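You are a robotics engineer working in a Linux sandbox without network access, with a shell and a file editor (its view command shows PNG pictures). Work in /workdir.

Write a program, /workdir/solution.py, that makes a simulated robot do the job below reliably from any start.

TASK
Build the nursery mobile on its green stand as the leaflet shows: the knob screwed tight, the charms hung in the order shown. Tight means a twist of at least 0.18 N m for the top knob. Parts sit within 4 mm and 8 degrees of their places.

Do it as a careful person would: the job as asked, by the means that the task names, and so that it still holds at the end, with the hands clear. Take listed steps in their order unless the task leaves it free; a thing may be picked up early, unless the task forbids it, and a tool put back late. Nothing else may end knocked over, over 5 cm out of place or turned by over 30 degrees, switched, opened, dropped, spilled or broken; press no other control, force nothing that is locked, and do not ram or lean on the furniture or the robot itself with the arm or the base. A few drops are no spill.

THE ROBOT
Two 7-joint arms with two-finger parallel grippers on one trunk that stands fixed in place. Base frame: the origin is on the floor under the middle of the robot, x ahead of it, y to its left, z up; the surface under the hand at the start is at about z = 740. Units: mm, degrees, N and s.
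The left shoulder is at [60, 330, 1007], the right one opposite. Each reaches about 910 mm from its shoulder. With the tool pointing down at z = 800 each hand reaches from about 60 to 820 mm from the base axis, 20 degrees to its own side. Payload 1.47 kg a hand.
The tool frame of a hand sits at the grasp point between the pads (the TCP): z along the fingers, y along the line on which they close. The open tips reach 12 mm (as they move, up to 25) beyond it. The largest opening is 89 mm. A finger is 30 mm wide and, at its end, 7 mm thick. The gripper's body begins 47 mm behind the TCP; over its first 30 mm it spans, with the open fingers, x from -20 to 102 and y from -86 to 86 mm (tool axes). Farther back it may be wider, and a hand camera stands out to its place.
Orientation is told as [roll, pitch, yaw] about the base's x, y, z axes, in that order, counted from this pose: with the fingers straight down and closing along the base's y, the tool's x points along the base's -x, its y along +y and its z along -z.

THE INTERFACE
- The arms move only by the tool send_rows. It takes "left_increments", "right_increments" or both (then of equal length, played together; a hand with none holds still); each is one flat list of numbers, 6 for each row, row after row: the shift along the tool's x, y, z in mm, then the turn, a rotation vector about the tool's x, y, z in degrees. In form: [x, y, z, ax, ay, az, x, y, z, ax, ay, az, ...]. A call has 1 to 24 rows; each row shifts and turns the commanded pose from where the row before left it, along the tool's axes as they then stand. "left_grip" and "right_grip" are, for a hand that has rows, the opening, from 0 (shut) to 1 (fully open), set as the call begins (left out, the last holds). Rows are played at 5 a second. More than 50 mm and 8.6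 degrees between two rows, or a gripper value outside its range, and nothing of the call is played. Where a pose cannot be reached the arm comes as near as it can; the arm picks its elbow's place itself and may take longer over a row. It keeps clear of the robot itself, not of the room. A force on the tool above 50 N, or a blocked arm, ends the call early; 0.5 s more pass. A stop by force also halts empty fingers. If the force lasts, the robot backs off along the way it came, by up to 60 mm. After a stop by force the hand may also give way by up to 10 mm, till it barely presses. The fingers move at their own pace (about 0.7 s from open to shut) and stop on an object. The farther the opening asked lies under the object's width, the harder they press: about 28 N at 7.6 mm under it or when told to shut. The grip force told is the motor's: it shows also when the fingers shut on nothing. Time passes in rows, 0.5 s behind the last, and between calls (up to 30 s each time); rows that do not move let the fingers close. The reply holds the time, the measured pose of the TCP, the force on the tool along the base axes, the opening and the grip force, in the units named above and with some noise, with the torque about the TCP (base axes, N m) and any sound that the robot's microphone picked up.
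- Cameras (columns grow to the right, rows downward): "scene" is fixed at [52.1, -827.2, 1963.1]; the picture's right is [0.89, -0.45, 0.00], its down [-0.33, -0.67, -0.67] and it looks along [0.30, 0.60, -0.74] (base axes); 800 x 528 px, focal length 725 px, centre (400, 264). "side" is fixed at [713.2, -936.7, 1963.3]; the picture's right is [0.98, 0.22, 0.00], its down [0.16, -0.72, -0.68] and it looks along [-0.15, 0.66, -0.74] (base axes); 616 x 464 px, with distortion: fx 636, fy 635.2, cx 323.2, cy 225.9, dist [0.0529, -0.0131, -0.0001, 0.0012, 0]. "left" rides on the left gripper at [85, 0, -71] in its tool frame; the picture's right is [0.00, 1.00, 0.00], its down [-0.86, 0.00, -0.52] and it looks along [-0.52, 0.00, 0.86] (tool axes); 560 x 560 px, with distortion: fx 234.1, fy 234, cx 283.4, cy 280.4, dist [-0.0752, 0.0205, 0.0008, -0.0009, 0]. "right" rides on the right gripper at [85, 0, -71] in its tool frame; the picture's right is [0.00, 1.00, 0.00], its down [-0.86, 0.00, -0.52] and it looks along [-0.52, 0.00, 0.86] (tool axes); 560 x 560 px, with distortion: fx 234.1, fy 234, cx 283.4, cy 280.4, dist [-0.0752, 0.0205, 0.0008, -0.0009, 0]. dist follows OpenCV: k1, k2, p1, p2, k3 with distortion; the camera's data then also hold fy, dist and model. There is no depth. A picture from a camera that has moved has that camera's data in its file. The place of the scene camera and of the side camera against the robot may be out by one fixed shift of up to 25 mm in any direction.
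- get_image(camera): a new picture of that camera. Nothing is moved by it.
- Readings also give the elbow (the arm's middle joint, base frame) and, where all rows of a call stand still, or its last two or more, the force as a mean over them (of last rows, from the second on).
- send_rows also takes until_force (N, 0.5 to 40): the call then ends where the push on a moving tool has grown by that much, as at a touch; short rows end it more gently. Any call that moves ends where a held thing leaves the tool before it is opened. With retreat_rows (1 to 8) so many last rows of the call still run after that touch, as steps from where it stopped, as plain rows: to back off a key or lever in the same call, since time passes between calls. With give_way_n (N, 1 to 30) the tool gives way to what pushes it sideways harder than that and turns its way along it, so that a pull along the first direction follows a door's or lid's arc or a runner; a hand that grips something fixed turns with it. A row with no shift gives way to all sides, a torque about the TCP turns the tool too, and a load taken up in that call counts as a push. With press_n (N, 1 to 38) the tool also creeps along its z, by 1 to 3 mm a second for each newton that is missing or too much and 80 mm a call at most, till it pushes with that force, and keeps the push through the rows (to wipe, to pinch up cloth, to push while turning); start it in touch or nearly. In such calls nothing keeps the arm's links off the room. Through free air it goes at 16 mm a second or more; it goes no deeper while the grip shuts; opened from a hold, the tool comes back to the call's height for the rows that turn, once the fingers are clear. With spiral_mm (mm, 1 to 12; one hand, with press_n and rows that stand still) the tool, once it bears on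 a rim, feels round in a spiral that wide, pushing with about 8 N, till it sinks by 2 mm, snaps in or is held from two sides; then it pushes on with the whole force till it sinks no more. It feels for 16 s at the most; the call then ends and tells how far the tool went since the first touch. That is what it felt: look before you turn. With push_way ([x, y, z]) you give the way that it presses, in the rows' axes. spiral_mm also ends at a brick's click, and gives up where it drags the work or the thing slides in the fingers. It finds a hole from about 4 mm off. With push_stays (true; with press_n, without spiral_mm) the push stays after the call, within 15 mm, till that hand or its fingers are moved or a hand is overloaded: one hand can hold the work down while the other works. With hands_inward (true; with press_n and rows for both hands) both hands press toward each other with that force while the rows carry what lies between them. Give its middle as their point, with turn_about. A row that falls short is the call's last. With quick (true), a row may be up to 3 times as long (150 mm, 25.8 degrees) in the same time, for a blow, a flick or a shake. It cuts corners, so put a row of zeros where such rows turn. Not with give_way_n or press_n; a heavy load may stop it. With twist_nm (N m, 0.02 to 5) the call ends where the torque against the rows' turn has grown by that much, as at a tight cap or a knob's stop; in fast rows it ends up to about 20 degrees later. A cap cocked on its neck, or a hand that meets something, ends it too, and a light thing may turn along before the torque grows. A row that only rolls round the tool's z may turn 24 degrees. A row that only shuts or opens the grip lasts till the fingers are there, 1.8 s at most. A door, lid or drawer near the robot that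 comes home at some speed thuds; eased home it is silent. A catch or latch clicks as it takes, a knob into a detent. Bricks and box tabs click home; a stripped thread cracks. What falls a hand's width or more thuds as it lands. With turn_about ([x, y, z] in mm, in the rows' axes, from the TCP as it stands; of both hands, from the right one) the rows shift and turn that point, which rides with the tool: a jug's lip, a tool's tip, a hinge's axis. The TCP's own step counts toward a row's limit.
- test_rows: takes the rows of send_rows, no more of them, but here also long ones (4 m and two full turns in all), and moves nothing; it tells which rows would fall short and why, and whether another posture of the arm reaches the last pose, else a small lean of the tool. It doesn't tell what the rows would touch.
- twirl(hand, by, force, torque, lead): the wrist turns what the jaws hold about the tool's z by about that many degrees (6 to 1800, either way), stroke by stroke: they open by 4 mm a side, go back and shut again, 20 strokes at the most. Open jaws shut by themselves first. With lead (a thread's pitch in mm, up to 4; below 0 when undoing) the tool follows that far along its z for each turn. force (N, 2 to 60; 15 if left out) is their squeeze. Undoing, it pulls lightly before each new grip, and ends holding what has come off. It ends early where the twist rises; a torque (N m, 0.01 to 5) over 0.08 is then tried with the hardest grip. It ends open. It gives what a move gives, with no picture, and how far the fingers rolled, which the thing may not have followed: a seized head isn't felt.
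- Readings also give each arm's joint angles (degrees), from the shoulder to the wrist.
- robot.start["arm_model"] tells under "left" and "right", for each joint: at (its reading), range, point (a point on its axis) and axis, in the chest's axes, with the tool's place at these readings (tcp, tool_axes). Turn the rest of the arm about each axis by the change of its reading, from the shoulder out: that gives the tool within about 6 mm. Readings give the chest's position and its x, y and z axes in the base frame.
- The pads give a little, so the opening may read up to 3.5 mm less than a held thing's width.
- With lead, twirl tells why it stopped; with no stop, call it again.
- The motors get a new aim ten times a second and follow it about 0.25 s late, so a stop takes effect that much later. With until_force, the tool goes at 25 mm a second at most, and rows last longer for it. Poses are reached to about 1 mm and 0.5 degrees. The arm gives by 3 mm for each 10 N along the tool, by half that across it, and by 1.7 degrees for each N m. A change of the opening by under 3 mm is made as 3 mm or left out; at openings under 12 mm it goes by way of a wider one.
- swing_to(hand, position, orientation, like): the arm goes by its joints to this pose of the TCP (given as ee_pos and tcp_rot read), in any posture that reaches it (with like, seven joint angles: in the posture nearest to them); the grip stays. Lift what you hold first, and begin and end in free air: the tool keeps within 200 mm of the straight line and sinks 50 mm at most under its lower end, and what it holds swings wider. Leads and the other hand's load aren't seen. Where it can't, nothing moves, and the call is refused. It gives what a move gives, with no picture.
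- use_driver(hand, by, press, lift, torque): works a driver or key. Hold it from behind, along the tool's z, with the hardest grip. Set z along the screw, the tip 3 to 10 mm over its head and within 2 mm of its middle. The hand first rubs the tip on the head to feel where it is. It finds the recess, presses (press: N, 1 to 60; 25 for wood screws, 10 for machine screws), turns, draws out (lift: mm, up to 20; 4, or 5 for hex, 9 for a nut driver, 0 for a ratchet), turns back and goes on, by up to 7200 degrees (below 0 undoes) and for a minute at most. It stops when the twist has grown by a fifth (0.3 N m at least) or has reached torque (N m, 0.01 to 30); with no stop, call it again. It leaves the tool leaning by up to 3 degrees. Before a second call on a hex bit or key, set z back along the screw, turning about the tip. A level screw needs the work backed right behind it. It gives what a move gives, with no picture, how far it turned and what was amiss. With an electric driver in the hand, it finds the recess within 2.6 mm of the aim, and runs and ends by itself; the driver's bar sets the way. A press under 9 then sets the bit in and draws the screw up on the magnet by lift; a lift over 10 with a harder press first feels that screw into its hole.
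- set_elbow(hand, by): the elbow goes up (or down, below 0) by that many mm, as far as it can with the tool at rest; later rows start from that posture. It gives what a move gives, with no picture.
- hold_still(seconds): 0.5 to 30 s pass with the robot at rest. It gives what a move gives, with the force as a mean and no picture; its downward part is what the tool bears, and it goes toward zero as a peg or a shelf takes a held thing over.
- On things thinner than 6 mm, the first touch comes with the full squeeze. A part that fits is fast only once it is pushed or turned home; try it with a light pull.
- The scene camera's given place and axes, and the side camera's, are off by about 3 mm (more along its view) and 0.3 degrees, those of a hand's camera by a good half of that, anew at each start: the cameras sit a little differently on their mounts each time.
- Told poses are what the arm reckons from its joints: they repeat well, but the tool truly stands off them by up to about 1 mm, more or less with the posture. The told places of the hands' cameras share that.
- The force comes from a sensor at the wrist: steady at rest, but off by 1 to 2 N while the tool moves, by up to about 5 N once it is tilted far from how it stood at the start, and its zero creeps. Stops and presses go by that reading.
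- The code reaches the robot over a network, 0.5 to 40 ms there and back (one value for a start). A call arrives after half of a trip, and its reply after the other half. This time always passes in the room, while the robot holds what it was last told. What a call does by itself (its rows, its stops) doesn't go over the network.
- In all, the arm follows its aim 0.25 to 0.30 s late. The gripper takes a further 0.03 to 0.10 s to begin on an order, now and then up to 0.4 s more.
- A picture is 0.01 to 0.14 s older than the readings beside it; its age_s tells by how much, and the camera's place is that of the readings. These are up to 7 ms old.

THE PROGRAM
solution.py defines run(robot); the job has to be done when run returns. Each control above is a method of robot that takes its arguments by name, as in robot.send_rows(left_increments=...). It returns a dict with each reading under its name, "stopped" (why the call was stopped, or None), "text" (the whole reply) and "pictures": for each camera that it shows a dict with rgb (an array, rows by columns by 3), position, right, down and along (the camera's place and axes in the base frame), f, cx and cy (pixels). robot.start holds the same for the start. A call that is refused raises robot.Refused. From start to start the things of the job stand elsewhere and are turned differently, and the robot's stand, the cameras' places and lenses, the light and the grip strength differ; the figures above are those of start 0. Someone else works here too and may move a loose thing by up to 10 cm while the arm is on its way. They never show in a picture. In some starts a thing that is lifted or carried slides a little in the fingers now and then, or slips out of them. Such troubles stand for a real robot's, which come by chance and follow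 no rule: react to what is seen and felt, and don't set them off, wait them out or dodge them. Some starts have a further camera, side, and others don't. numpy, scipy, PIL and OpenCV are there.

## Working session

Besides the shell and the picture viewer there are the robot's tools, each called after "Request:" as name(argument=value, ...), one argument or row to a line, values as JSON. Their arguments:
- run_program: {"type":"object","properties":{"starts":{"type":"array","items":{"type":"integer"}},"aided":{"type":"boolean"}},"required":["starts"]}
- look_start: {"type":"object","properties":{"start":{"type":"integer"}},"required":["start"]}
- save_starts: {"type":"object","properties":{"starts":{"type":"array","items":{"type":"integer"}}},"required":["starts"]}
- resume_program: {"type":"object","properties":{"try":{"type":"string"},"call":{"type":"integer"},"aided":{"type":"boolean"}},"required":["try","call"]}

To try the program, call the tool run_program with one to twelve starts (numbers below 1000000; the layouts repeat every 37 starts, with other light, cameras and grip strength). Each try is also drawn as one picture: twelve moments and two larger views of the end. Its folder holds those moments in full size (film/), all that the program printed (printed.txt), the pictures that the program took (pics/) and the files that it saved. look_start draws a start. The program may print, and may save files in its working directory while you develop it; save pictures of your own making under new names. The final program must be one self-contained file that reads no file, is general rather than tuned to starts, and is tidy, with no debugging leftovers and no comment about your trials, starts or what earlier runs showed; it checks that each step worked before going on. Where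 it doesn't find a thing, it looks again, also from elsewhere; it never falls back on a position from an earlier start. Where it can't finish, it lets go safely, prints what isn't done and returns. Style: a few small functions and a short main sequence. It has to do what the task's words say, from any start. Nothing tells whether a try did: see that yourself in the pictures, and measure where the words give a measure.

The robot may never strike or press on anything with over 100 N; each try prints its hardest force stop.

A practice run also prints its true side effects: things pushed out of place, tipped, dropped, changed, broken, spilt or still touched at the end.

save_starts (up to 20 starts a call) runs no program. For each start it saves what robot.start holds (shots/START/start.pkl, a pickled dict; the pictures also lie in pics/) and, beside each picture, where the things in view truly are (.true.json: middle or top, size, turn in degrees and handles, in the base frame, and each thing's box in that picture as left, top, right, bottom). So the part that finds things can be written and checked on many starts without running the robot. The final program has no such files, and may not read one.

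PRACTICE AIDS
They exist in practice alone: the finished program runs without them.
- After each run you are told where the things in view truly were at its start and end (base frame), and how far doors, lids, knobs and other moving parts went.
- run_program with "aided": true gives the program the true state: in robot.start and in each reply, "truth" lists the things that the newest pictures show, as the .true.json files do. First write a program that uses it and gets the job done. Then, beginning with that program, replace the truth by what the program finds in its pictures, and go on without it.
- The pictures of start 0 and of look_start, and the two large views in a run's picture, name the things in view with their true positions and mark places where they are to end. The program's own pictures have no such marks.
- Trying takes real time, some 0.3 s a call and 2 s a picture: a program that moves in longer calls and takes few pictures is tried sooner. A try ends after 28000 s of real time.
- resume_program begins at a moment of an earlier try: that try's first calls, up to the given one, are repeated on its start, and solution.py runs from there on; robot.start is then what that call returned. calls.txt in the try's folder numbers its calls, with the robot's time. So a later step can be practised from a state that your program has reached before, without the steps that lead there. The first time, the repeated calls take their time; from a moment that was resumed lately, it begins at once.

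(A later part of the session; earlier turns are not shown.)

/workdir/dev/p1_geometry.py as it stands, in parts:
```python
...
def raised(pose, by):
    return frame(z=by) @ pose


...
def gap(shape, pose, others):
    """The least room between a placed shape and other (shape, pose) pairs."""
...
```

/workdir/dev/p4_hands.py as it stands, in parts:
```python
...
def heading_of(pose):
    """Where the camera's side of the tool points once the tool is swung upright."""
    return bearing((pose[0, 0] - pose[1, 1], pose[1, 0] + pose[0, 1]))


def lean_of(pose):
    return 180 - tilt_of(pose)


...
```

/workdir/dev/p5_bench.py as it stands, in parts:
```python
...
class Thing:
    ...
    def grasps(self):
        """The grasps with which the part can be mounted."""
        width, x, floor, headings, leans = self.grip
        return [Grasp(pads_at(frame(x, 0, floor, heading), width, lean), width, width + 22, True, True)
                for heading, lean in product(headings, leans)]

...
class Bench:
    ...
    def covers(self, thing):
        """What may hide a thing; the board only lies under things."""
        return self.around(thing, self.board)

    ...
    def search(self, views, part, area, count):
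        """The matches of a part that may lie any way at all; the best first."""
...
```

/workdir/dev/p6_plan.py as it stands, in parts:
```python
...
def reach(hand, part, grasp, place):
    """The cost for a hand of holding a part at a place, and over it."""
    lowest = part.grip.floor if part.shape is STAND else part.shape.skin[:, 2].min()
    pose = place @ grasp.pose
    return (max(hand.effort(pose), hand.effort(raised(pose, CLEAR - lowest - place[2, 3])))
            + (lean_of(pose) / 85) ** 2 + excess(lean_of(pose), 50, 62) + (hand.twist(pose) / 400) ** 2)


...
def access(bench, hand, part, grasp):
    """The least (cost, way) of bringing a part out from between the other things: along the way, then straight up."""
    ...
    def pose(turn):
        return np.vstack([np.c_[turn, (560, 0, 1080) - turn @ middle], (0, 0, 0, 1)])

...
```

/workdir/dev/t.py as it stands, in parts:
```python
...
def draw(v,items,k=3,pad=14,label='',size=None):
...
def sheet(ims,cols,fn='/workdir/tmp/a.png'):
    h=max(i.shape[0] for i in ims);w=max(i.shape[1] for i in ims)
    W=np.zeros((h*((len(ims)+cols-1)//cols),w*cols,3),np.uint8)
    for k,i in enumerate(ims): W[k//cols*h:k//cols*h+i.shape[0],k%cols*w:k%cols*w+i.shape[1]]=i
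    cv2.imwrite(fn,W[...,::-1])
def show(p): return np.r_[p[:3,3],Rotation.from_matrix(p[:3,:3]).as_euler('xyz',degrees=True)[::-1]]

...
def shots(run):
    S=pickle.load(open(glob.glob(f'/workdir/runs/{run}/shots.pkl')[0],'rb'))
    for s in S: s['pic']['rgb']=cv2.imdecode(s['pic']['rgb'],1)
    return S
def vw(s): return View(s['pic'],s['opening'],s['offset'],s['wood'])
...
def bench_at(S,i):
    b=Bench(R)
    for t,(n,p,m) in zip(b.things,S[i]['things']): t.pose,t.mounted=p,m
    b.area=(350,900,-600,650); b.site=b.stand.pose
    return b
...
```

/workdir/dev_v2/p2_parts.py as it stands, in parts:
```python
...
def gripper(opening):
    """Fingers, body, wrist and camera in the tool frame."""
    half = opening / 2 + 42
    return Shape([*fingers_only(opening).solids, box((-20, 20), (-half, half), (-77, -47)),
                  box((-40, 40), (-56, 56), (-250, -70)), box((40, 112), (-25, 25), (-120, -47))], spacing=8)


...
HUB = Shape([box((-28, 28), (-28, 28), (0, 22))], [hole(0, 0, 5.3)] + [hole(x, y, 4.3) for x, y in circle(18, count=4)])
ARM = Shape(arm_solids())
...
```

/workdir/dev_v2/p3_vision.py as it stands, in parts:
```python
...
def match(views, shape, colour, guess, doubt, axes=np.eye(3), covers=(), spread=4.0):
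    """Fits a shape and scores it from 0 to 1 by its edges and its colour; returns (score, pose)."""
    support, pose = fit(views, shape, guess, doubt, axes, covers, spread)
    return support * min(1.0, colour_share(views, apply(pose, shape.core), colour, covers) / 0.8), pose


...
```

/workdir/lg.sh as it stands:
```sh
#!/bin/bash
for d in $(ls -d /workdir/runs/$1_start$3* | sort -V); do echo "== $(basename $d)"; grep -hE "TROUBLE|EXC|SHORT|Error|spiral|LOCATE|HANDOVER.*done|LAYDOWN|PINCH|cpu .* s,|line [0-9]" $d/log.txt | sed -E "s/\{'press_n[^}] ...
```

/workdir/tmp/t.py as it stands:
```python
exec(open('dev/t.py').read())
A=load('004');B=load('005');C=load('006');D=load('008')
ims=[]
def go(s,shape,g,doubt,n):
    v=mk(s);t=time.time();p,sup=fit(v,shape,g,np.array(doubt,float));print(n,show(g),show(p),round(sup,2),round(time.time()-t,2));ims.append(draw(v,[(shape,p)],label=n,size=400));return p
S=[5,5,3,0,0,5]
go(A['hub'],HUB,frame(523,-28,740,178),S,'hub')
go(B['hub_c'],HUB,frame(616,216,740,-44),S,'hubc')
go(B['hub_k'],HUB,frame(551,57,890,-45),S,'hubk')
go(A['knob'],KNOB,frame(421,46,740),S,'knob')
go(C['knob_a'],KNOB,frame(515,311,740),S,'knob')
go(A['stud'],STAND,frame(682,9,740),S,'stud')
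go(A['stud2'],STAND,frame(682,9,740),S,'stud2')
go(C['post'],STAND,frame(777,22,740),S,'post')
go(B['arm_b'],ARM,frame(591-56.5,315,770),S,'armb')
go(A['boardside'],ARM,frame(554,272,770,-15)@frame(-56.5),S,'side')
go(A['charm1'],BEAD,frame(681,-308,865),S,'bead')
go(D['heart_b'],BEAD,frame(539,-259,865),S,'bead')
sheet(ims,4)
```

Request:
run_program(
  starts=[50,51,52,53,54,55,56,57],
)

```text
start 50: the program ran to its end; ended at 744 s after 402 calls; force stops 0; side effects: none; picture: runs/021_start50/film.png
truly, at the start (base frame, mm): mobile stand middle [777.0, 21.0, 835.0], turned 149.0 degrees; mobile hub middle [533.0, 22.0, 751.0], turned -54.0 degrees; mobile arm middle [777.0, 350.0, 766.0], turned -27.0 degrees; mobile arm middle [755.0, 305.0, 766.0], turned -27.0 degrees; mobile arm middle [732.0, 260.0, 766.0], turned -27.0 degrees; mobile arm middle [710.0, 215.0, 766.0], turned -27.0 degrees; star charm middle [539.0, -325.0, 828.0], turned -90.0 degrees; cloud charm middle [539.0, -193.0, 832.0], turned -90.0 degrees; moon charm middle [539.0, -391.0, 827.0], turned -90.0 degrees; heart charm middle [539.0, -259.0, 827.0], turned -90.0 degrees; top knob middle [515.0, 310.0, 756.0], turned -58.0 degrees; charm stand middle [529.0, -292.0, 804.0], turned -180.0 degrees; parts board middle [745.0, 282.0, 755.0], turned -117.0 degrees
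truly, at the end (base frame, mm): mobile stand middle [620.0, 118.0, 835.0], turned 149.0 degrees; mobile hub middle [620.0, 118.0, 901.0], turned -65.0 degrees; mobile arm middle [687.0, 150.0, 908.0], turned 26.0 degrees; mobile arm middle [587.0, 185.0, 908.0], turned 117.0 degrees; mobile arm middle [652.0, 50.0, 908.0], turned -64.0 degrees; mobile arm middle [552.0, 86.0, 908.0], turned -155.0 degrees; star charm middle [672.0, 10.0, 883.0], turned -64.0 degrees; cloud charm middle [729.0, 170.0, 887.0], turned -64.0 degrees; moon charm middle [566.0, 226.0, 882.0], turned -63.0 degrees; heart charm middle [510.0, 67.0, 882.0], turned -64.0 degrees; top knob middle [620.0, 118.0, 935.0], turned -41.0 degrees; charm stand middle [529.0, -292.0, 804.0], turned -180.0 degrees

start 51: the program ran to its end; ended at 867 s after 408 calls; force stops 0; side effects: none; picture: runs/021_start51/film.png
truly, at the start (base frame, mm): mobile stand middle [718.0, 36.0, 835.0], turned 158.0 degrees; mobile hub middle [569.0, 103.0, 751.0], turned 169.0 degrees; mobile arm middle [697.0, 482.0, 766.0], turned -3.0 degrees; mobile arm middle [695.0, 432.0, 766.0], turned -3.0 degrees; mobile arm middle [692.0, 382.0, 766.0], turned -3.0 degrees; mobile arm middle [689.0, 332.0, 766.0], turned -3.0 degrees; star charm middle [726.0, -305.0, 828.0], turned -72.0 degrees; cloud charm middle [686.0, -180.0, 832.0], turned -72.0 degrees; moon charm middle [746.0, -368.0, 827.0], turned -72.0 degrees; heart charm middle [706.0, -243.0, 827.0], turned -72.0 degrees; top knob middle [596.0, 182.0, 756.0], turned 87.0 degrees; charm stand middle [706.0, -277.0, 804.0], turned -162.0 degrees
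truly, at the end (base frame, mm): mobile stand middle [541.0, -20.0, 835.0], turned 160.0 degrees; mobile hub middle [541.0, -20.0, 901.0], turned 10.0 degrees; mobile arm middle [697.0, 482.0, 766.0], turned -3.0 degrees; mobile arm middle [649.0, 4.0, 766.0], turned -170.0 degrees; mobile arm middle [467.0, -33.0, 906.0], turned -170.0 degrees; mobile arm middle [554.0, -93.0, 906.0], turned -80.0 degrees; star charm middle [726.0, -305.0, 828.0], turned -72.0 degrees; cloud charm middle [686.0, -180.0, 832.0], turned -72.0 degrees; moon charm middle [746.0, -368.0, 827.0], turned -72.0 degrees; heart charm middle [706.0, -243.0, 827.0], turned -72.0 degrees; top knob middle [596.0, 182.0, 756.0], turned 87.0 degrees
the arm has slipped out of the fingers
the arm has not stayed in its place
the arm is not to be seen
the arm is not to be seen
the arm is not to be seen
the arm is not to be seen
the arm is not to be seen
the arm is not to be seen
not done: the arm is not in its place
not done: the arm is not in its place
not done: the knob is not in its place
not done: the heart is not in its place
not done: the moon is not in its place
not done: the cloud is not in its place
not done: the star is not in its place
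not done: the knob is not tight

start 52: the program ran to its end; ended at 796 s after 430 calls; force stops 0; side effects: none; picture: runs/021_start52/film.png
truly, at the start (base frame, mm): mobile stand middle [699.0, 125.0, 835.0], turned -108.0 degrees; mobile hub middle [591.0, 295.0, 751.0], turned -155.0 degrees; mobile arm middle [740.0, 548.0, 766.0], turned -20.0 degrees; mobile arm middle [723.0, 501.0, 766.0], turned -20.0 degrees; mobile arm middle [706.0, 453.0, 766.0], turned -20.0 degrees; mobile arm middle [689.0, 406.0, 766.0], turned -20.0 degrees; star charm middle [527.0, -166.0, 828.0], turned -72.0 degrees; cloud charm middle [486.0, -40.0, 832.0], turned -72.0 degrees; moon charm middle [547.0, -228.0, 827.0], turned -72.0 degrees; heart charm middle [507.0, -103.0, 827.0], turned -72.0 degrees; top knob middle [523.0, 68.0, 756.0], turned 40.0 degrees; charm stand middle [507.0, -137.0, 804.0], turned -162.0 degrees
truly, at the end (base frame, mm): mobile stand middle [666.0, 179.0, 835.0], turned -109.0 degrees; mobile hub middle [666.0, 180.0, 901.0], turned 121.0 degrees; mobile arm middle [627.0, 243.0, 908.0], turned 122.0 degrees; mobile arm middle [731.0, 218.0, 908.0], turned 31.0 degrees; mobile arm middle [602.0, 141.0, 908.0], turned -149.0 degrees; mobile arm middle [705.0, 115.0, 908.0], turned -59.0 degrees; star charm middle [728.0, 79.0, 883.0], turned -63.0 degrees; cloud charm middle [769.0, 242.0, 887.0], turned -58.0 degrees; moon charm middle [603.0, 283.0, 882.0], turned -58.0 degrees; heart charm middle [563.0, 117.0, 882.0], turned -59.0 degrees; top knob middle [666.0, 179.0, 935.0], turned 123.0 degrees
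the left hand cannot reach its place

start 53: the program ran to its end; ended at 731 s after 407 calls; force stops 0; side effects: none; picture: runs/021_start53/film.png
truly, at the start (base frame, mm): mobile stand middle [687.0, -30.0, 835.0], turned 70.0 degrees; mobile hub middle [513.0, -99.0, 751.0], turned 91.0 degrees; mobile arm middle [699.0, 401.0, 766.0], turned 5.0 degrees; mobile arm middle [703.0, 351.0, 766.0], turned 5.0 degrees; mobile arm middle [708.0, 301.0, 766.0], turned 5.0 degrees; mobile arm middle [713.0, 252.0, 766.0], turned 5.0 degrees; star charm middle [564.0, -373.0, 828.0], turned -88.0 degrees; cloud charm middle [558.0, -241.0, 832.0], turned -88.0 degrees; moon charm middle [567.0, -438.0, 827.0], turned -88.0 degrees; heart charm middle [561.0, -307.0, 827.0], turned -88.0 degrees; top knob middle [567.0, 277.0, 756.0], turned 20.0 degrees; parts board middle [707.0, 326.0, 755.0], turned -85.0 degrees; charm stand middle [553.0, -340.0, 804.0], turned -178.0 degrees
truly, at the end (base frame, mm): mobile stand middle [559.0, 18.0, 835.0], turned 66.0 degrees; mobile hub middle [559.0, 18.0, 901.0], turned 105.0 degrees; mobile arm middle [539.0, 90.0, 908.0], turned 106.0 degrees; mobile arm middle [631.0, 37.0, 908.0], turned 15.0 degrees; mobile arm middle [487.0, -1.0, 908.0], turned -165.0 degrees; mobile arm middle [578.0, -54.0, 908.0], turned -75.0 degrees; star charm middle [590.0, -99.0, 883.0], turned -75.0 degrees; cloud charm middle [676.0, 49.0, 887.0], turned -75.0 degrees; moon charm middle [527.0, 135.0, 882.0], turned -75.0 degrees; heart charm middle [443.0, -13.0, 882.0], turned -75.0 degrees; top knob middle [559.0, 18.0, 935.0], turned 37.0 degrees; charm stand middle [553.0, -340.0, 804.0], turned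 -178.0 degrees

start 54: the program ran to its end; ended at 506 s after 302 calls; force stops 0; side effects: none; picture: runs/021_start54/film.png
truly, at the start (base frame, mm): mobile stand middle [615.0, 27.0, 835.0], turned -107.0 degrees; mobile hub middle [540.0, 385.0, 751.0], turned -147.0 degrees; mobile arm middle [693.0, 508.0, 766.0], turned -1.0 degrees; mobile arm middle [692.0, 458.0, 766.0], turned -1.0 degrees; mobile arm middle [692.0, 408.0, 766.0], turned -1.0 degrees; mobile arm middle [691.0, 358.0, 766.0], turned -1.0 degrees; star charm middle [587.0, -269.0, 828.0], turned -107.0 degrees; cloud charm middle [626.0, -143.0, 832.0], turned -107.0 degrees; moon charm middle [567.0, -332.0, 827.0], turned -107.0 degrees; heart charm middle [606.0, -206.0, 827.0], turned -107.0 degrees; top knob middle [795.0, 144.0, 756.0], turned 89.0 degrees; charm stand middle [587.0, -235.0, 804.0], turned 163.0 degrees
truly, at the end (base frame, mm): mobile stand middle [600.0, 100.0, 835.0], turned -107.0 degrees; mobile hub middle [601.0, 100.0, 901.0], turned 112.0 degrees; mobile arm middle [572.0, 169.0, 906.0], turned 112.0 degrees; mobile arm middle [670.0, 128.0, 906.0], turned 22.0 degrees; mobile arm middle [532.0, 71.0, 906.0], turned -158.0 degrees; mobile arm middle [629.0, 31.0, 906.0], turned -68.0 degrees; star charm middle [587.0, -269.0, 828.0], turned -107.0 degrees; cloud charm middle [626.0, -143.0, 832.0], turned -107.0 degrees; moon charm middle [567.0, -332.0, 827.0], turned -107.0 degrees; heart charm middle [606.0, -206.0, 827.0], turned -107.0 degrees; top knob middle [795.0, 144.0, 756.0], turned 89.0 degrees
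no hand can get at the knob
no hand can get at the knob
no hand can get at the knob
no hand can get at the knob
no hand can get at the knob
no hand can get at the knob
no hand can get at the knob
no hand can get at the knob
not done: the knob is not in its place
not done: the heart is not in its place
not done: the moon is not in its place
not done: the cloud is not in its place
not done: the star is not in its place
not done: the knob is not tight

start 55: the program ran to its end; ended at 886 s after 462 calls; force stops 0; side effects: none; picture: runs/021_start55/film.png
truly, at the start (base frame, mm): mobile stand middle [745.0, 198.0, 835.0], turned 162.0 degrees; mobile hub middle [757.0, 635.0, 751.0], turned -17.0 degrees; mobile arm middle [729.0, 509.0, 766.0], turned -2.0 degrees; mobile arm middle [727.0, 459.0, 766.0], turned -2.0 degrees; mobile arm middle [725.0, 409.0, 766.0], turned -2.0 degrees; mobile arm middle [723.0, 359.0, 766.0], turned -2.0 degrees; star charm middle [607.0, -241.0, 828.0], turned -69.0 degrees; cloud charm middle [560.0, -118.0, 832.0], turned -69.0 degrees; moon charm middle [631.0, -302.0, 827.0], turned -69.0 degrees; heart charm middle [584.0, -179.0, 827.0], turned -69.0 degrees; top knob middle [543.0, 147.0, 756.0], turned -114.0 degrees; charm stand middle [586.0, -214.0, 804.0], turned -159.0 degrees
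truly, at the end (base frame, mm): mobile stand middle [635.0, 240.0, 835.0], turned 161.0 degrees; mobile hub middle [635.0, 241.0, 901.0], turned -144.0 degrees; mobile arm middle [695.0, 285.0, 908.0], turned 37.0 degrees; mobile arm middle [591.0, 301.0, 908.0], turned 126.0 degrees; mobile arm middle [679.0, 180.0, 908.0], turned -54.0 degrees; mobile arm middle [575.0, 196.0, 908.0], turned -143.0 degrees; star charm middle [706.0, 145.0, 883.0], turned -54.0 degrees; cloud charm middle [732.0, 314.0, 887.0], turned -52.0 degrees; moon charm middle [564.0, 339.0, 882.0], turned -52.0 degrees; heart charm middle [538.0, 169.0, 882.0], turned -52.0 degrees; top knob middle [635.0, 240.0, 935.0], turned -28.0 degrees
the knob is not where it should be

start 56: the program ran to its end; ended at 1059 s after 572 calls; force stops 0; side effects: none; picture: runs/021_start56/film.png
truly, at the start (base frame, mm): mobile stand middle [548.0, -71.0, 835.0], turned -54.0 degrees; mobile hub middle [433.0, 364.0, 751.0], turned 87.0 degrees; mobile arm middle [581.0, 392.0, 766.0], turned 1.0 degrees; mobile arm middle [582.0, 342.0, 766.0], turned 1.0 degrees; mobile arm middle [582.0, 292.0, 766.0], turned 1.0 degrees; mobile arm middle [583.0, 242.0, 766.0], turned 1.0 degrees; star charm middle [695.0, -398.0, 828.0], turned -72.0 degrees; cloud charm middle [653.0, -273.0, 832.0], turned -72.0 degrees; moon charm middle [716.0, -461.0, 827.0], turned -72.0 degrees; heart charm middle [674.0, -336.0, 827.0], turned -72.0 degrees; top knob middle [613.0, 130.0, 756.0], turned -20.0 degrees; end knob middle [460.0, -776.0, 761.0], turned 28.0 degrees; knob rest middle [460.0, -810.0, 747.0], turned -90.0 degrees; ribbon rod middle [575.0, -809.0, 766.0],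 turned 90.0 degrees; parts board middle [584.0, 317.0, 755.0], turned -89.0 degrees
truly, at the end (base frame, mm): mobile stand middle [548.0, -72.0, 835.0], turned -54.0 degrees; mobile hub middle [547.0, -71.0, 901.0], turned 13.0 degrees; mobile arm middle [532.0, 2.0, 908.0], turned 102.0 degrees; mobile arm middle [620.0, -54.0, 908.0], turned 14.0 degrees; mobile arm middle [474.0, -87.0, 908.0], turned -167.0 degrees; mobile arm middle [564.0, -144.0, 908.0], turned -77.0 degrees; star charm middle [574.0, -187.0, 883.0], turned -78.0 degrees; cloud charm middle [665.0, -43.0, 887.0], turned -77.0 degrees; moon charm middle [523.0, 44.0, 882.0], turned -78.0 degrees; heart charm middle [430.0, -97.0, 882.0], turned -78.0 degrees; top knob middle [548.0, -72.0, 935.0], turned 25.0 degrees
the arm is not where it should be
the left hand met something on its way
the arm has not stayed in its place
the moon is out of its place
the mobile is not finished

start 57: the program ran to its end; ended at 691 s after 361 calls; force stops 0; side effects: none; picture: runs/021_start57/film.png
truly, at the start (base frame, mm): mobile stand middle [653.0, 65.0, 835.0], turned 55.0 degrees; mobile hub middle [466.0, -113.0, 751.0], turned -87.0 degrees; mobile arm middle [705.0, 425.0, 766.0], turned -5.0 degrees; mobile arm middle [701.0, 375.0, 766.0], turned -5.0 degrees; mobile arm middle [696.0, 325.0, 766.0], turned -5.0 degrees; mobile arm middle [692.0, 275.0, 766.0], turned -5.0 degrees; star charm middle [532.0, -347.0, 828.0], turned -88.0 degrees; cloud charm middle [526.0, -215.0, 832.0], turned -88.0 degrees; moon charm middle [534.0, -413.0, 827.0], turned -88.0 degrees; heart charm middle [529.0, -281.0, 827.0], turned -88.0 degrees; top knob middle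 [486.0, 283.0, 756.0], turned -91.0 degrees; charm stand middle [520.0, -315.0, 804.0], turned -178.0 degrees
truly, at the end (base frame, mm): mobile stand middle [652.0, 64.0, 835.0], turned 54.0 degrees; mobile hub middle [653.0, 64.0, 901.0], turned -66.0 degrees; mobile arm middle [623.0, 132.0, 908.0], turned 114.0 degrees; mobile arm middle [721.0, 94.0, 908.0], turned 24.0 degrees; mobile arm middle [584.0, 34.0, 908.0], turned -156.0 degrees; mobile arm middle [683.0, -4.0, 908.0], turned -66.0 degrees; star charm middle [702.0, -45.0, 883.0], turned -66.0 degrees; cloud charm middle [765.0, 114.0, 887.0], turned -65.0 degrees; moon charm middle [604.0, 175.0, 882.0], turned -64.0 degrees; heart charm middle [541.0, 16.0, 882.0], turned -67.0 degrees; top knob middle [652.0, 64.0, 935.0], turned -58.0 degrees; charm stand middle [520.0, -315.0, 804.0], turned -178.0 degrees
```

```bash
cd /workdir && ./lg.sh 021 10
```

```text
== 021_start50
c402 cpu 33 s, 68 pictures
== 021_start51
c150 TROUBLE #28 ('the arm has slipped out of the fingers',) ['look_at', 'travel', 'move', 'send'] 
c173 LOCATE #38 arm [648.8 432.3 770.2 -3. -0.3 0. ]
c211 TROUBLE #46 ('the arm has not stayed in its place',) ['fit_arm', 'confirm'] 
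c243 TROUBLE #60 ('the arm is not to be seen',) ['take_stock', 'locate'] 
c275 TROUBLE #74 ('the arm is not to be seen',) ['take_stock', 'locate'] 
c308 TROUBLE #88 ('the arm is not to be seen',) ['take_stock', 'locate'] 
c340 TROUBLE #102 ('the arm is not to be seen',) ['take_stock', 'locate'] 
c372 TROUBLE #116 ('the arm is not to be seen',) ['take_stock', 'locate'] 
c407 TROUBLE #130 ('the arm is not to be seen',) ['take_stock', 'locate'] 
c408 cpu 232 s, 131 pictures
== 021_start52
c189 SHORT left [ 629.6 118. 1002.6] [ 30 56 -18 27 2 113 137] ['left hand out of reach, approached as far as the arm can: row 19 (row 19: the arm is 
c191 SHORT left [ 628.5 116.5 1002.9] [ 29 59 -18 22 3 116 138] ['left hand out of reach, approached as far as the arm can: row 1 (row 1: the arm is s
c192 SHORT left [ 627.7 115.5 1003. ] [ 29 59 -18 21 3 116 138] ['left hand out of reach, approached as far as the arm can: row 1 (row 1: the arm is s
c193 SHORT left [ 626.8 114.2 1002.7] [ 30 57 -18 24 2 115 139] ['left hand out of reach, approached as far as the arm can: row 1 (row 1: the arm is s
c193 TROUBLE #33 ('the left hand cannot reach its place',) ['fit_arm', 'look_at', 'travel', 'settle'] 
c209 SHORT left [ 622.4 111.9 1004.3] [ 27 60 -3 18 -10 118 140] ['left hand out of reach, approached as far as the arm can: row 17 (row 17: the arm i
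c210 SHORT left [ 623.5 111.2 1003.9] [ 27 56 -4 25 -8 115 142] ['left hand out of reach, approached as far as the arm can: row 1 (row 1: the arm is s
c211 SHORT left [ 623.4 111.2 1004.4] [ 27 56 -4 25 -8 115 142] ['left hand out of reach, approached as far as the arm can: row 1 (row 1: the arm is s
c212 SHORT left [ 623.6 111.1 1003.3] [ 27 56 -4 25 -8 115 142] ['left hand out of reach, approached as far as the arm can: row 1 (row 1: the arm is s
c213 SHORT left [ 622.7 110. 1003.1] [ 27 56 -4 24 -8 115 143] ['left hand out of reach, approached as far as the arm can: row 1 (row 1: the arm is st
== 021_start53
c407 cpu 33 s, 68 pictures
== 021_start54
c202 TROUBLE #36 ('no hand can get at the knob',) ['start_knob', 'fetch', 'take', 'plan_pick'] 
c218 TROUBLE #42 ('no hand can get at the knob',) ['start_knob', 'fetch', 'take', 'plan_pick'] 
c232 TROUBLE #48 ('no hand can get at the knob',) ['start_knob', 'fetch', 'take', 'plan_pick'] 
c246 TROUBLE #54 ('no hand can get at the knob',) ['start_knob', 'fetch', 'take', 'plan_pick'] 
c260 TROUBLE #60 ('no hand can get at the knob',) ['start_knob', 'fetch', 'take', 'plan_pick'] 
c274 TROUBLE #66 ('no hand can get at the knob',) ['start_knob', 'fetch', 'take', 'plan_pick'] 
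c288 TROUBLE #72 ('no hand can get at the knob',) ['start_knob', 'fetch', 'take', 'plan_pick'] 
c302 TROUBLE #78 ('no hand can get at the knob',) ['start_knob', 'fetch', 'take', 'plan_pick'] 
c302 cpu 79 s, 79 pictures
== 021_start55
c29 TROUBLE #9 ('the knob is not where it should be',) ['set_stand', 'take', 'pick', 'sight'] 
c56 LOCATE #19 knob [566.2 78.9 741.3 -0.4 0. 0. ]
c117 send_rows left spiral [629.6 245.8 920.7] F [-0.5, 1.3, -0.6] w 56.0 since the first touch: [-5.7, 0.6, -0.5]
c462 cpu 68 s, 79 pictures
== 021_start56
c136 TROUBLE #24 ('the arm is not where it should be',) ['fetch', 'take', 'pick', 'sight'] 
c158 TROUBLE #30 ('the left hand met something on its way',) ['take_stock', 'survey', 'park', 'travel'] 
c184 LOCATE #40 arm [509.6 281.1 768. 3.6 -0.7 0. ]
c227 TROUBLE #48 ('the arm has not stayed in its place',) ['fit_arm', 'confirm'] 
c250 LOCATE #58 arm [ 701.2 27.8 750. -119.4 -0.9 -180. ]
c250 plan arm [ 701.2 27.8 750. -119.4 -0.9 -180. ] right PINCH lean 20 twist 41 cpu 1.1
c281 HANDOVER right done
c509 TROUBLE #100 ('the mobile is not finished',) ['inspect'] 
c537 LOCATE #110 moon [521.2 43.4 919.5 10.8 0. 0. ]
c572 cpu 100 s, 117 pictures
== 021_start57
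c361 cpu 29 s, 64 pictures
```

```bash
cd /workdir && sed -n '/c1[3-9][0-9] \|c2[0-4][0-9] /p' runs/021_start51/log.txt | cut -c1-230 | head -60
```

```text
 227.8 c134     send_rows left {'until_force': 3.5} [483.1 -30.7 931.2] F [-0.1, -0.5, 0.2] w 12.0 J [   4   23   42   99  -16   64 -119] stopped in row 12 (left hand): the force on the tool changed by as much as was asked; the 
 227.8 c134   lower 0.7
 232.2 c139   refit #26 arm score 0.77 [ 521.6  -22.2  912.4 -170.     5.6  -14.7] d [  1.1  -1.8  -0.2  -0.    5.9 -14.7]
 232.2 c139  plan arm [636.8 432.4 770.   -3.1   0.    0. ] left proper lean 10 twist -14 cpu 0.1
 238.3 c142   refit #27 arm score 0.77 [638.  434.  770.   -3.1   0.    0. ] d [ 1.1  1.7 -0.  -0.   0.   0. ]
 247.2 c145   refit #28 arm score 0.97 [638.  433.9 770.   -2.9   0.    0. ] d [-0.  -0.1  0.   0.2  0.   0. ]
 251.8 c148   grip left w 12.0 of 12 at [676.7 432.3 790.7  -2.6 -10.  179.9] exact
 256.6 c150     send_rows left {} [ 677.1  431.7 1004.4] F [0.5, -0.8, 0.5] w 0.0 J [-13  22   4  85   1  63 -13] stopped in row 6 (left hand): the held thing left the tool; the commanded pose is now the 
 256.6 c150     SOUND ['heard: thud']
 256.6 c150 TROUBLE #28 ('the arm has slipped out of the fingers',) ['look_at', 'travel', 'move', 'send'] last match 0.97
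 282.7 c165   search arm 6 views 0.91 [649. 433. 769.]
 308.5 c173   search arm 4 views 0.82 [649. 432. 770.]
 308.5 c173  LOCATE #38 arm [648.8 432.3 770.2  -3.   -0.3   0. ]
 308.5 c173  stock stand [540 -22 740   9] hub [540 -22 890   9] arm [542 -40 912 -81] arm [649 432 770  -3] arm [ 521  -24  913 -171] arm [640 482 770  -3] knob [594 181 740  -4] heart [ 704 -244  865   17] moon [ 744 -370  865  
 308.5 c173  plan arm [648.8 432.3 770.2  -3.   -0.3   0. ] left proper lean 10 twist -14 cpu 0.1
 326.8 c178   refit #39 arm score 0.98 [649.1 432.8 770.2  -3.   -0.3  -0. ] d [ 0.4  0.5 -0.   0.   0.   0. ]
 333.8 c184   grip left w 12.0 of 12 at [688.5 430.9 791.1  -2.7 -10.2 179.9] exact
 341.7 c188   refit #40 hub score 0.79 [538.6 -21.7 889.4   9.2   3.2   1.4] d [-1.2  0.4 -0.6 -0.2  3.2  1.4]
 345.6 c191   load #41 arm w 12.0 sup 0.91 d [ 0.   0.3 -0.5 -0.   2.3  0.1]
 350.2 c196     send_rows left {'until_force': 3.5} [596.  -13.5 953. ] F [0.5, -0.7, 0.6] w 12.0 J [ 16  29  25  86 -24  61  57] stopped in row 4 (left hand): the force on the tool changed by as much as was asked; the c
 350.2 c196   lower 19.7
 353.2 c197   lower 1.2
 354.4 c198     SOUND ['heard: thud, thud']
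 358.6 c202   refit #42 arm score 0.03 [558.  -19.2 912.8   9.9  -1.9  -1.5] d [-1.7 -0.   1.1  0.6 -2.1 -1.2]
 372.2 c211   refit #46 arm score 0.02 [560.6 -17.5 910.4   7.8   0.1  -2.2] d [ 1.2  1.3 -1.2 -1.5 -0.1 -2. ]
 372.2 c211 TROUBLE #46 ('the arm has not stayed in its place',) ['build', 'fit_arm', 'confirm'] last match 0.03
 397.4 c226   search arm 6 views 0.90 [701.  12. 750.]
 424.0 c234   search arm 4 views 0.49 [591. -12. 772.] 0.39 [728.  13. 749.]
 443.6 c243   search arm 4 views 0.44 [598.  -3. 769.]
 443.6 c243 TROUBLE #60 ('the arm is not to be seen',) ['take_stock', 'locate'] last match 0.44
```

```bash
cd /workdir && sed -n '/c1[2-9][0-9] \|c2[0-4][0-9] /p' runs/021_start56/log.txt | cut -c1-250 | head -60
```

```text
 189.4 c124     send_rows left {'until_force': 3.5} [490.4 -82.4 946. ] F [0.2, -0.2, -0.1] w 12.1 J [  30   26   18   86   -8   68 -122] stopped in row 6 (left hand): the force on the tool changed by as much as was asked; the c
 189.4 c124   lower 14.6
 191.9 c125   lower -0.9
 197.6 c130   refit #22 arm score 0.97 [ 530.1  -76.8  912.5 -165.5    4.    -0.4] d [ 0.1  0.5  0.4  5.1  4.  -0.5]
 197.6 c130  plan arm [525.4 340.7 770.    0.5  -0.   -0. ] left proper lean 20 twist -1 cpu 0.1
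 204.0 c133   refit #23 arm score 0.77 [526.9 341.7 770.    0.5  -0.    0. ] d [ 1.5  1.  -0.   0.  -0.   0. ]
 212.7 c136   refit #24 arm score 0.00 [527.1 342.4 770.   -0.    0.    0. ] d [ 0.2  0.7 -0.  -0.5  0.  -0. ]
 212.7 c136 TROUBLE #24 ('the arm is not where it should be',) ['fetch', 'take', 'pick', 'sight'] last match 0.00
 225.9 c142     set_elbow left {'hand': 'left', 'by': 200} [ 280.5  419.5 1099.7] F [0.4, -0.8, -0.3] w 45.6 J [-21 -46   0 133   0  94 -22] 
 244.4 c155     swing_to left  [ 620.5   69.1 1089.8] F [0.3, -0.8, -1.1] w 45.6 J [ 52   1 -24 114 -50  28  66] 
 249.2 c158     send_rows left {} [ 315.8  364.  1098. ] F [0.5, -0.6, -0.3] w 45.6 J [ 40 -53 -26 131 -22  96  18] stopped in row 12 (left hand): the arm was blocked; the commanded pose is now the measured
 249.2 c158 TROUBLE #30 ('the left hand met something on its way',) ['take_stock', 'survey', 'park', 'travel'] last match 0.00
 251.2 c159     send_rows left {} [ 306.6  376.1 1096.9] F [0.8, -0.8, -0.2] w 45.6 J [ 36 -54 -25 132 -21  97  15] stopped in row 2 (left hand): the arm was blocked; the commanded pose is now the measured 
 251.2 c159 TROUBLE #30 ('the left hand met something on its way',) ['back_off', 'park', 'travel'] last match 0.00
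 253.5 c161     set_elbow left {'hand': 'left', 'by': 200} [ 280.2  420.  1099.8] F [0.7, -1.0, 0.4] w 45.6 J [  0 -48 -12 132  -9  95 -10] 
 275.5 c176     set_elbow left {'hand': 'left', 'by': 200} [ 278.3  418.7 1100. ] F [0.7, -0.7, -0.2] w 45.6 J [-10 -47  -7 133  -5  94 -15] 
 275.5 c176   search arm 6 views 0.89 [509. 280. 771.] 0.47 [619. 250. 852.]
 300.8 c184   search arm 4 views 0.84 [510. 281. 768.]
 300.8 c184  LOCATE #40 arm [509.6 281.1 768.    3.6  -0.7   0. ]
 300.8 c184  stock stand [548 -71 740  14] hub [548 -71 890  14] arm [527 391 770   1] arm [510 281 768   4] arm [ 530  -77  911 -160] arm [552 -90 912 -74] knob [615 129 740  -1] heart [ 675 -336  865   18] moon [ 717 -461  865   18] cloud [ 654 -27
 300.8 c184  plan arm [509.6 281.1 768.    3.6  -0.7   0. ] left proper lean 11 twist 11 cpu 0.1
 318.6 c189   refit #41 arm score 0.92 [508.5 281.9 768.    3.5  -0.7   0. ] d [-1.1  0.9  0.  -0.1 -0.  -0. ]
 325.7 c196     send_rows left {'until_force': 4.5} [547.3 284.  796.4] F [0.3, -0.7, -0.2] w 33.7 J [  2  15   4 134  -7  21  15] stopped in row 6 (left hand): the force on the tool changed by as much as was asked; the c
 328.3 c199   grip left w 12.1 of 12 at [547.1 284.7 797.4   3.9 -11.  179.8] exact
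 335.5 c203   refit #42 hub score 0.81 [546.2 -73.6 889.7  13.3   3.7   0.8] d [-2.2 -2.2 -0.3 -1.1  3.7  0.8]
 339.7 c206   load #43 arm w 12.1 sup 0.91 d [ 0.1  0.3  2.4  0.1  0.4 -0.2]
 344.1 c211     send_rows left {'until_force': 3.5} [603.  -60.9 956.9] F [0.1, -0.8, 0.2] w 12.1 J [ 26  37  19  70 -21  69  61] stopped in row 4 (left hand): the force on the tool changed by as much as was asked; the c
 344.1 c211   lower 19.7
 347.0 c212   lower 1.8
 348.4 c213     SOUND ['heard: thud']
 352.0 c217   refit #44 arm score 0.03 [566.4 -69.3 913.9  14.   -1.6  -1.1] d [-0.4  0.2  1.6  0.4 -1.5 -0.9]
 357.1 c219     set_elbow left {'hand': 'left', 'by': 200} [ 280.5  419.3 1101.3] F [0.2, -0.9, 0.0] w 29.9 J [-15 -46  -4 132  -3  94 -18] 
 368.2 c227   refit #48 arm score 0.01 [567.4 -67.6 912.1  12.4   0.5  -2.1] d [ 1.   1.7 -0.2 -1.1  0.5 -1.9]
 368.2 c227 TROUBLE #48 ('the arm has not stayed in its place',) ['build', 'fit_arm', 'confirm'] last match 0.01
 397.2 c242   search arm 6 views 0.83 [700.  27. 753.]
```

```bash
cd /workdir && cat > tmp/m1.py <<'E'
exec(open('/workdir/dev/t.py').read())
ims=[]
for run,ids in (('021_start51',(40,41)),('021_start56',(42,43))):
    S=shots(run)
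    for i in ids:
        v=vw(S[i]); T=S[ids[1]]['things']
        hub=[p for n,p,m in T if n=='hub'][0]
        ims.append(draw(v,[(HUB,hub)],pad=30,size=450,label=f'{run} {i}'))
sheet(ims,2)
E
python3 tmp/m1.py
```

```text
(no output)
```

View /workdir/tmp/a.png

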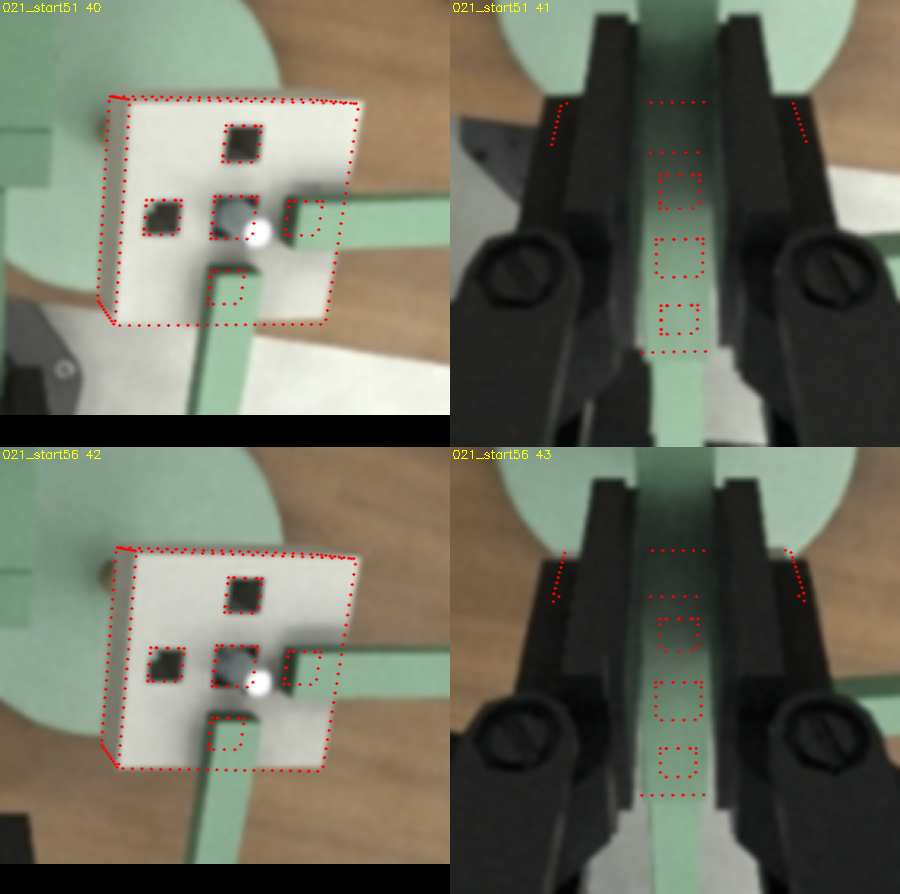

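```bash
cd /workdir && cat > tmp/m2.py <<'E'
import glob,re
n=0
for f in sorted(glob.glob('/workdir/runs/0[12]*/log.txt')):
    if int(f.split('/')[3][:3])<13: continue
    L=open(f).read().split('\n')
    for i,l in enumerate(L):
        if re.search(r'load #\d+ arm',l):
            hub=next((x for x in L[i::-1] if 'refit' in x),'')
            out=[]
            for x in L[i+1:i+12]:
                if 'lower' in x: out.append(x.split('lower')[1].strip())
                if 'spiral' in x: out.append('spiral')
                if 'refit' in x: out.append('score '+re.search(r'score (\S+)',x)[1]); break
            n+=1
            if len(out)>2 or (out and float(out[0])>4):
                print(f.split('/')[3],re.search(r'hub score.*? d',hub)[0] if 'hub' in hub else '', '| load',re.sub(' +',' ',l.split('sup')[1]),out)
print(n)
E
python3 tmp/m2.py | sed -E 's/ +/ /g'
```

```text
013_start1 hub score 0.98 sup 0.98 [621. 16.6 890.6 20.4 -2. 3.1] d | load 0.95 d [-0.2 0.1 0.1 -0.3 -0.4 -0.6] ['4.6', 'spiral', 'score 0.92']
013_start3 hub score 0.95 sup 0.95 [ 500. -159.7 889.4 0.8 -0.1 0.4] d | load 0.88 d [-0.4 0.2 -0.4 -0.3 -0.2 0. ] ['15.3', 'spiral', 'score 0.93']
014_start15 hub score 0.92 sup 0.92 [651.8 179.2 890.4 33. -0.5 0.1] d | load 0.86 d [ 0.5 0. -0.1 -0.4 3.5 0.1] ['6.3', '-0.6', 'score 0.91']
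014_start18 hub score 0.96 sup 0.96 [540.2 300.4 890.4 44.1 -2.6 0. ] d | load 0.94 d [ 0.2 -0.1 0.4 -0. 0.1 -0.1] ['7.3', '-0.1', 'score 0.94']
014_start8 hub score 0.95 sup 0.95 [616.9 -97. 890.4 8.7 -0.2 0.4] d | load 0.79 d [-0. 0.1 -0.1 0.1 -0. -0.3] ['15.1', '14.7', 'spiral', 'score 0.93']
017_start37 hub score 0.94 [483.3 -0.3 891.2 9.2 -0.1 1.9] d | load 0.84 d [-0.1 -0.1 -0.5 0.3 -0.9 0. ] ['14.0', '-1.4', 'score 0.96']
018_start39 hub score 0.93 [440.8 20.9 890.1 7.6 0.3 0.4] d | load 0.74 d [ 0.9 0.4 -6.7 -0.2 -3.9 -0.2] ['7.0', '-0.9', 'score 0.94']
018_start40 hub score 0.85 [ 514.5 -163.1 889.4 -3. -0.5 -0.1] d | load 0.77 d [ 0.4 -0.2 -0. -0.1 0.2 -0.3] ['16.0', '0.2', 'score 0.90']
021_start51 hub score 0.79 [538.6 -21.7 889.4 9.2 3.2 1.4] d | load 0.91 d [ 0. 0.3 -0.5 -0. 2.3 0.1] ['19.7', '1.2', 'score 0.03']
021_start53 hub score 0.89 [560.4 19. 889.6 18.4 -0.1 -0. ] d | load 0.77 d [ 0.1 0. -0.4 0.1 -0.1 -0.1] ['16.4', '0.0', 'score 0.94']
021_start55 hub score 0.97 [633.8 238.8 890.2 37.2 0.1 0.1] d | load 0.99 d [ 0.8 -0.1 0.6 -0. -0.3 0.2] ['18.4', '-0.4', 'score 0.94']
021_start56 hub score 0.95 [548.5 -72.8 891. 9.4 0. 1. ] d | load 0.87 d [ 0.2 -0.2 0.1 -0.2 -0.3 -0.3] ['14.6', '-0.9', 'score 0.97']
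021_start56 hub score 0.81 [546.2 -73.6 889.7 13.3 3.7 0.8] d | load 0.91 d [ 0.1 0.3 2.4 0.1 0.4 -0.2] ['19.7', '1.8', 'score 0.03']
131
```

```bash
cd /workdir && cat > tmp/m3.py <<'E'
exec(open('/workdir/dev/t.py').read())
S=shots('021_start51')
b=bench_at(S,56); 
for t in b.things: print(t.name, None if t.pose is None else show(t.pose), t.mounted)
part=[a for a in b.arms if a.pose is None][0]
far=[vw(S[i]) for i in range(47,53)]; near=[vw(S[i]) for i in range(53,57)]
r=b.search(far,part,b.area,20); print(r[0][0],show(r[0][1]))
m=match(near,ARM,'green',r[0][1],[4,4,4,8,8,8],covers=b.covers(part)); print(m[0],show(m[1]))
sheet([draw(v,[(ARM,m[1])],pad=60,size=450) for v in near],2)
E
python3 tmp/m3.py
```

```text
stand [539.81 -20.89 740.    10.15   0.     0.  ] False
hub [539.81 -20.89 890.    10.15   0.    -0.  ] True
arm [542.13 -39.42 912.22 -80.72   4.7   -0.6 ] True
arm None False
arm [ 520.87  -23.04  912.54 -170.18    5.62  -14.68] True
arm [639.56 481.47 770.    -3.14   0.     0.  ] False
knob [594.62 180.82 740.     1.49   0.    -0.  ] False
heart [ 703.64 -243.44  865.     17.44    0.      0.  ] False
moon [ 743.21 -369.37  865.     17.44    0.      0.  ] False
cloud [ 683.85 -180.48  865.     17.44    0.      0.  ] False
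star [ 723.42 -306.41  865.     17.44    0.      0.  ] False
leaflet [816.41 398.08 740.    -6.58   0.    -0.  ] False
rack [ 713.53 -274.92  865.     17.44    0.      0.  ] False
board [692.44 404.97 740.    -3.     0.     0.  ] False
wall [  0. 675. 740.   0.   0.   0.] False
0.880168776371308 [ 701.38   11.88  750.22 -170.11  -13.81 -177.28]
0.8058361391694725 [ 701.37   12.2   749.89 -169.99  -13.98  179.4 ]
```

View /workdir/tmp/a.png

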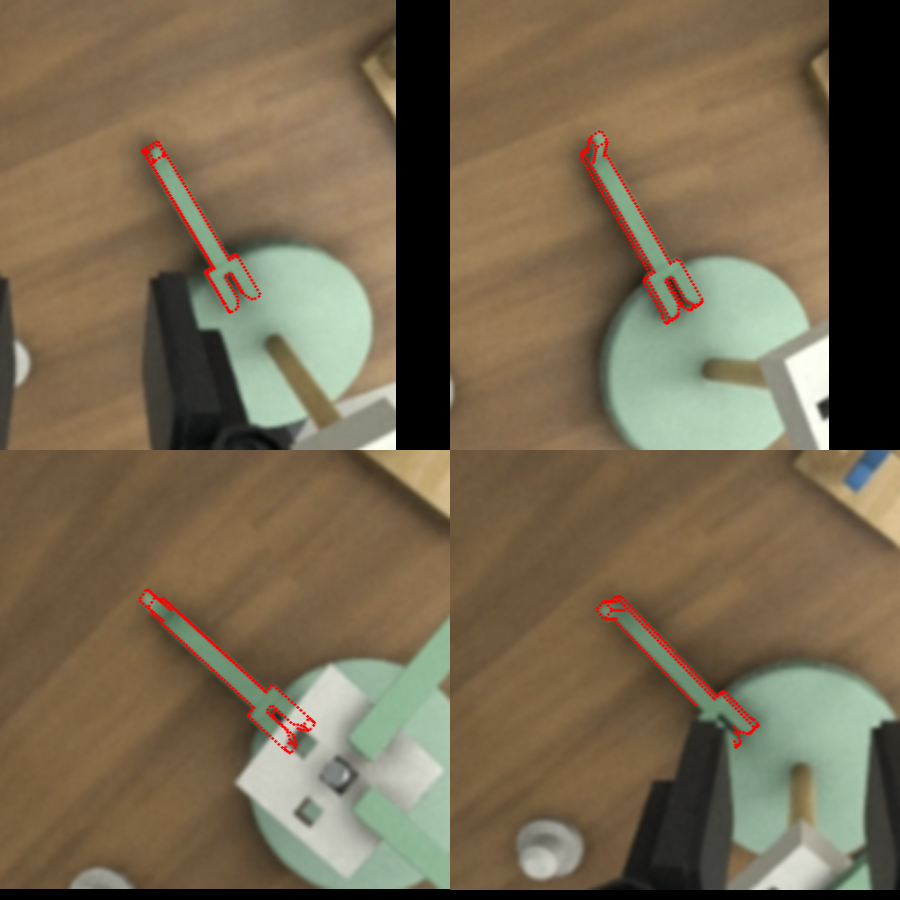

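```bash
cd /workdir && cat > tmp/m4.py <<'E'
exec(open('/workdir/dev/t.py').read())
S=shots('021_start54')
b=bench_at(S,36); b.area=(395,900,-600,650)
for t in b.things: print(t.name, None if t.pose is None else show(t.pose), t.mounted)
part=b.knob
rows=[]
for g,h in product(part.grasps(),b.hands):
    c=reach(h,part,g,part.pose)
    if c<8:
        p=part.pose@g.pose
        rows.append((c,h.side,heading_of(p),lean_of(p),access(b,h,part,g)[0],[(t.name,round(gap(gripper(g.opening),raised(p,40),[(t.shape,t.pose)]))) for t in b.things if t.pose is not None and t is not part and gap(gripper(g.opening),raised(p,40),[(t.shape,t.pose)])<12]))
for r in sorted(rows)[:16]: print('%.1f %s %.0f %.0f %.1f'%r[:5],r[5])
E
python3 tmp/m4.py; grep -h " site" runs/021_start54/log.txt; grep -h "plan knob" runs/0*_start17/log.txt
```

```text
stand [600.5  100.57 740.    23.79   0.     0.  ] False
hub [600.5  100.57 890.28  23.79   0.25   0.32] True
arm [ 583.57   92.92  911.76 -156.28    5.16   -3.1 ] True
arm [593.64 117.3  911.7  113.56  -0.05  -0.04] True
arm [616.93 107.55 911.67  22.98   2.4    2.1 ] True
arm [607.86  84.02 911.88 -66.09   3.14   2.79] True
knob [796.88 148.94 740.    -0.96  -0.     0.  ] False
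heart [ 606.4  -205.06  865.    -17.31   -0.      0.  ] False
moon [ 567.12 -331.09  865.    -17.31   -0.      0.  ] False
cloud [ 626.03 -142.05  865.    -17.31   -0.      0.  ] False
star [ 586.76 -268.07  865.    -17.31   -0.      0.  ] False
leaflet [861.51 335.43 740.    -5.45   0.    -0.  ] False
rack [ 596.58 -236.57  865.    -17.31   -0.      0.  ] False
board [694.66 433.47 740.    -0.58   0.     0.  ] False
wall [  0. 680. 740.   0.   0.   0.] False
0.1 left -1 30 inf [('arm', -40)]
0.1 left -31 30 inf [('arm', -32)]
0.6 left 29 30 inf [('arm', -30)]
0.9 left -61 30 7.6 [('arm', 1)]
  30.3 c22  site [600.  100.  740.   23.9] cost 1.1 front 455.0
```

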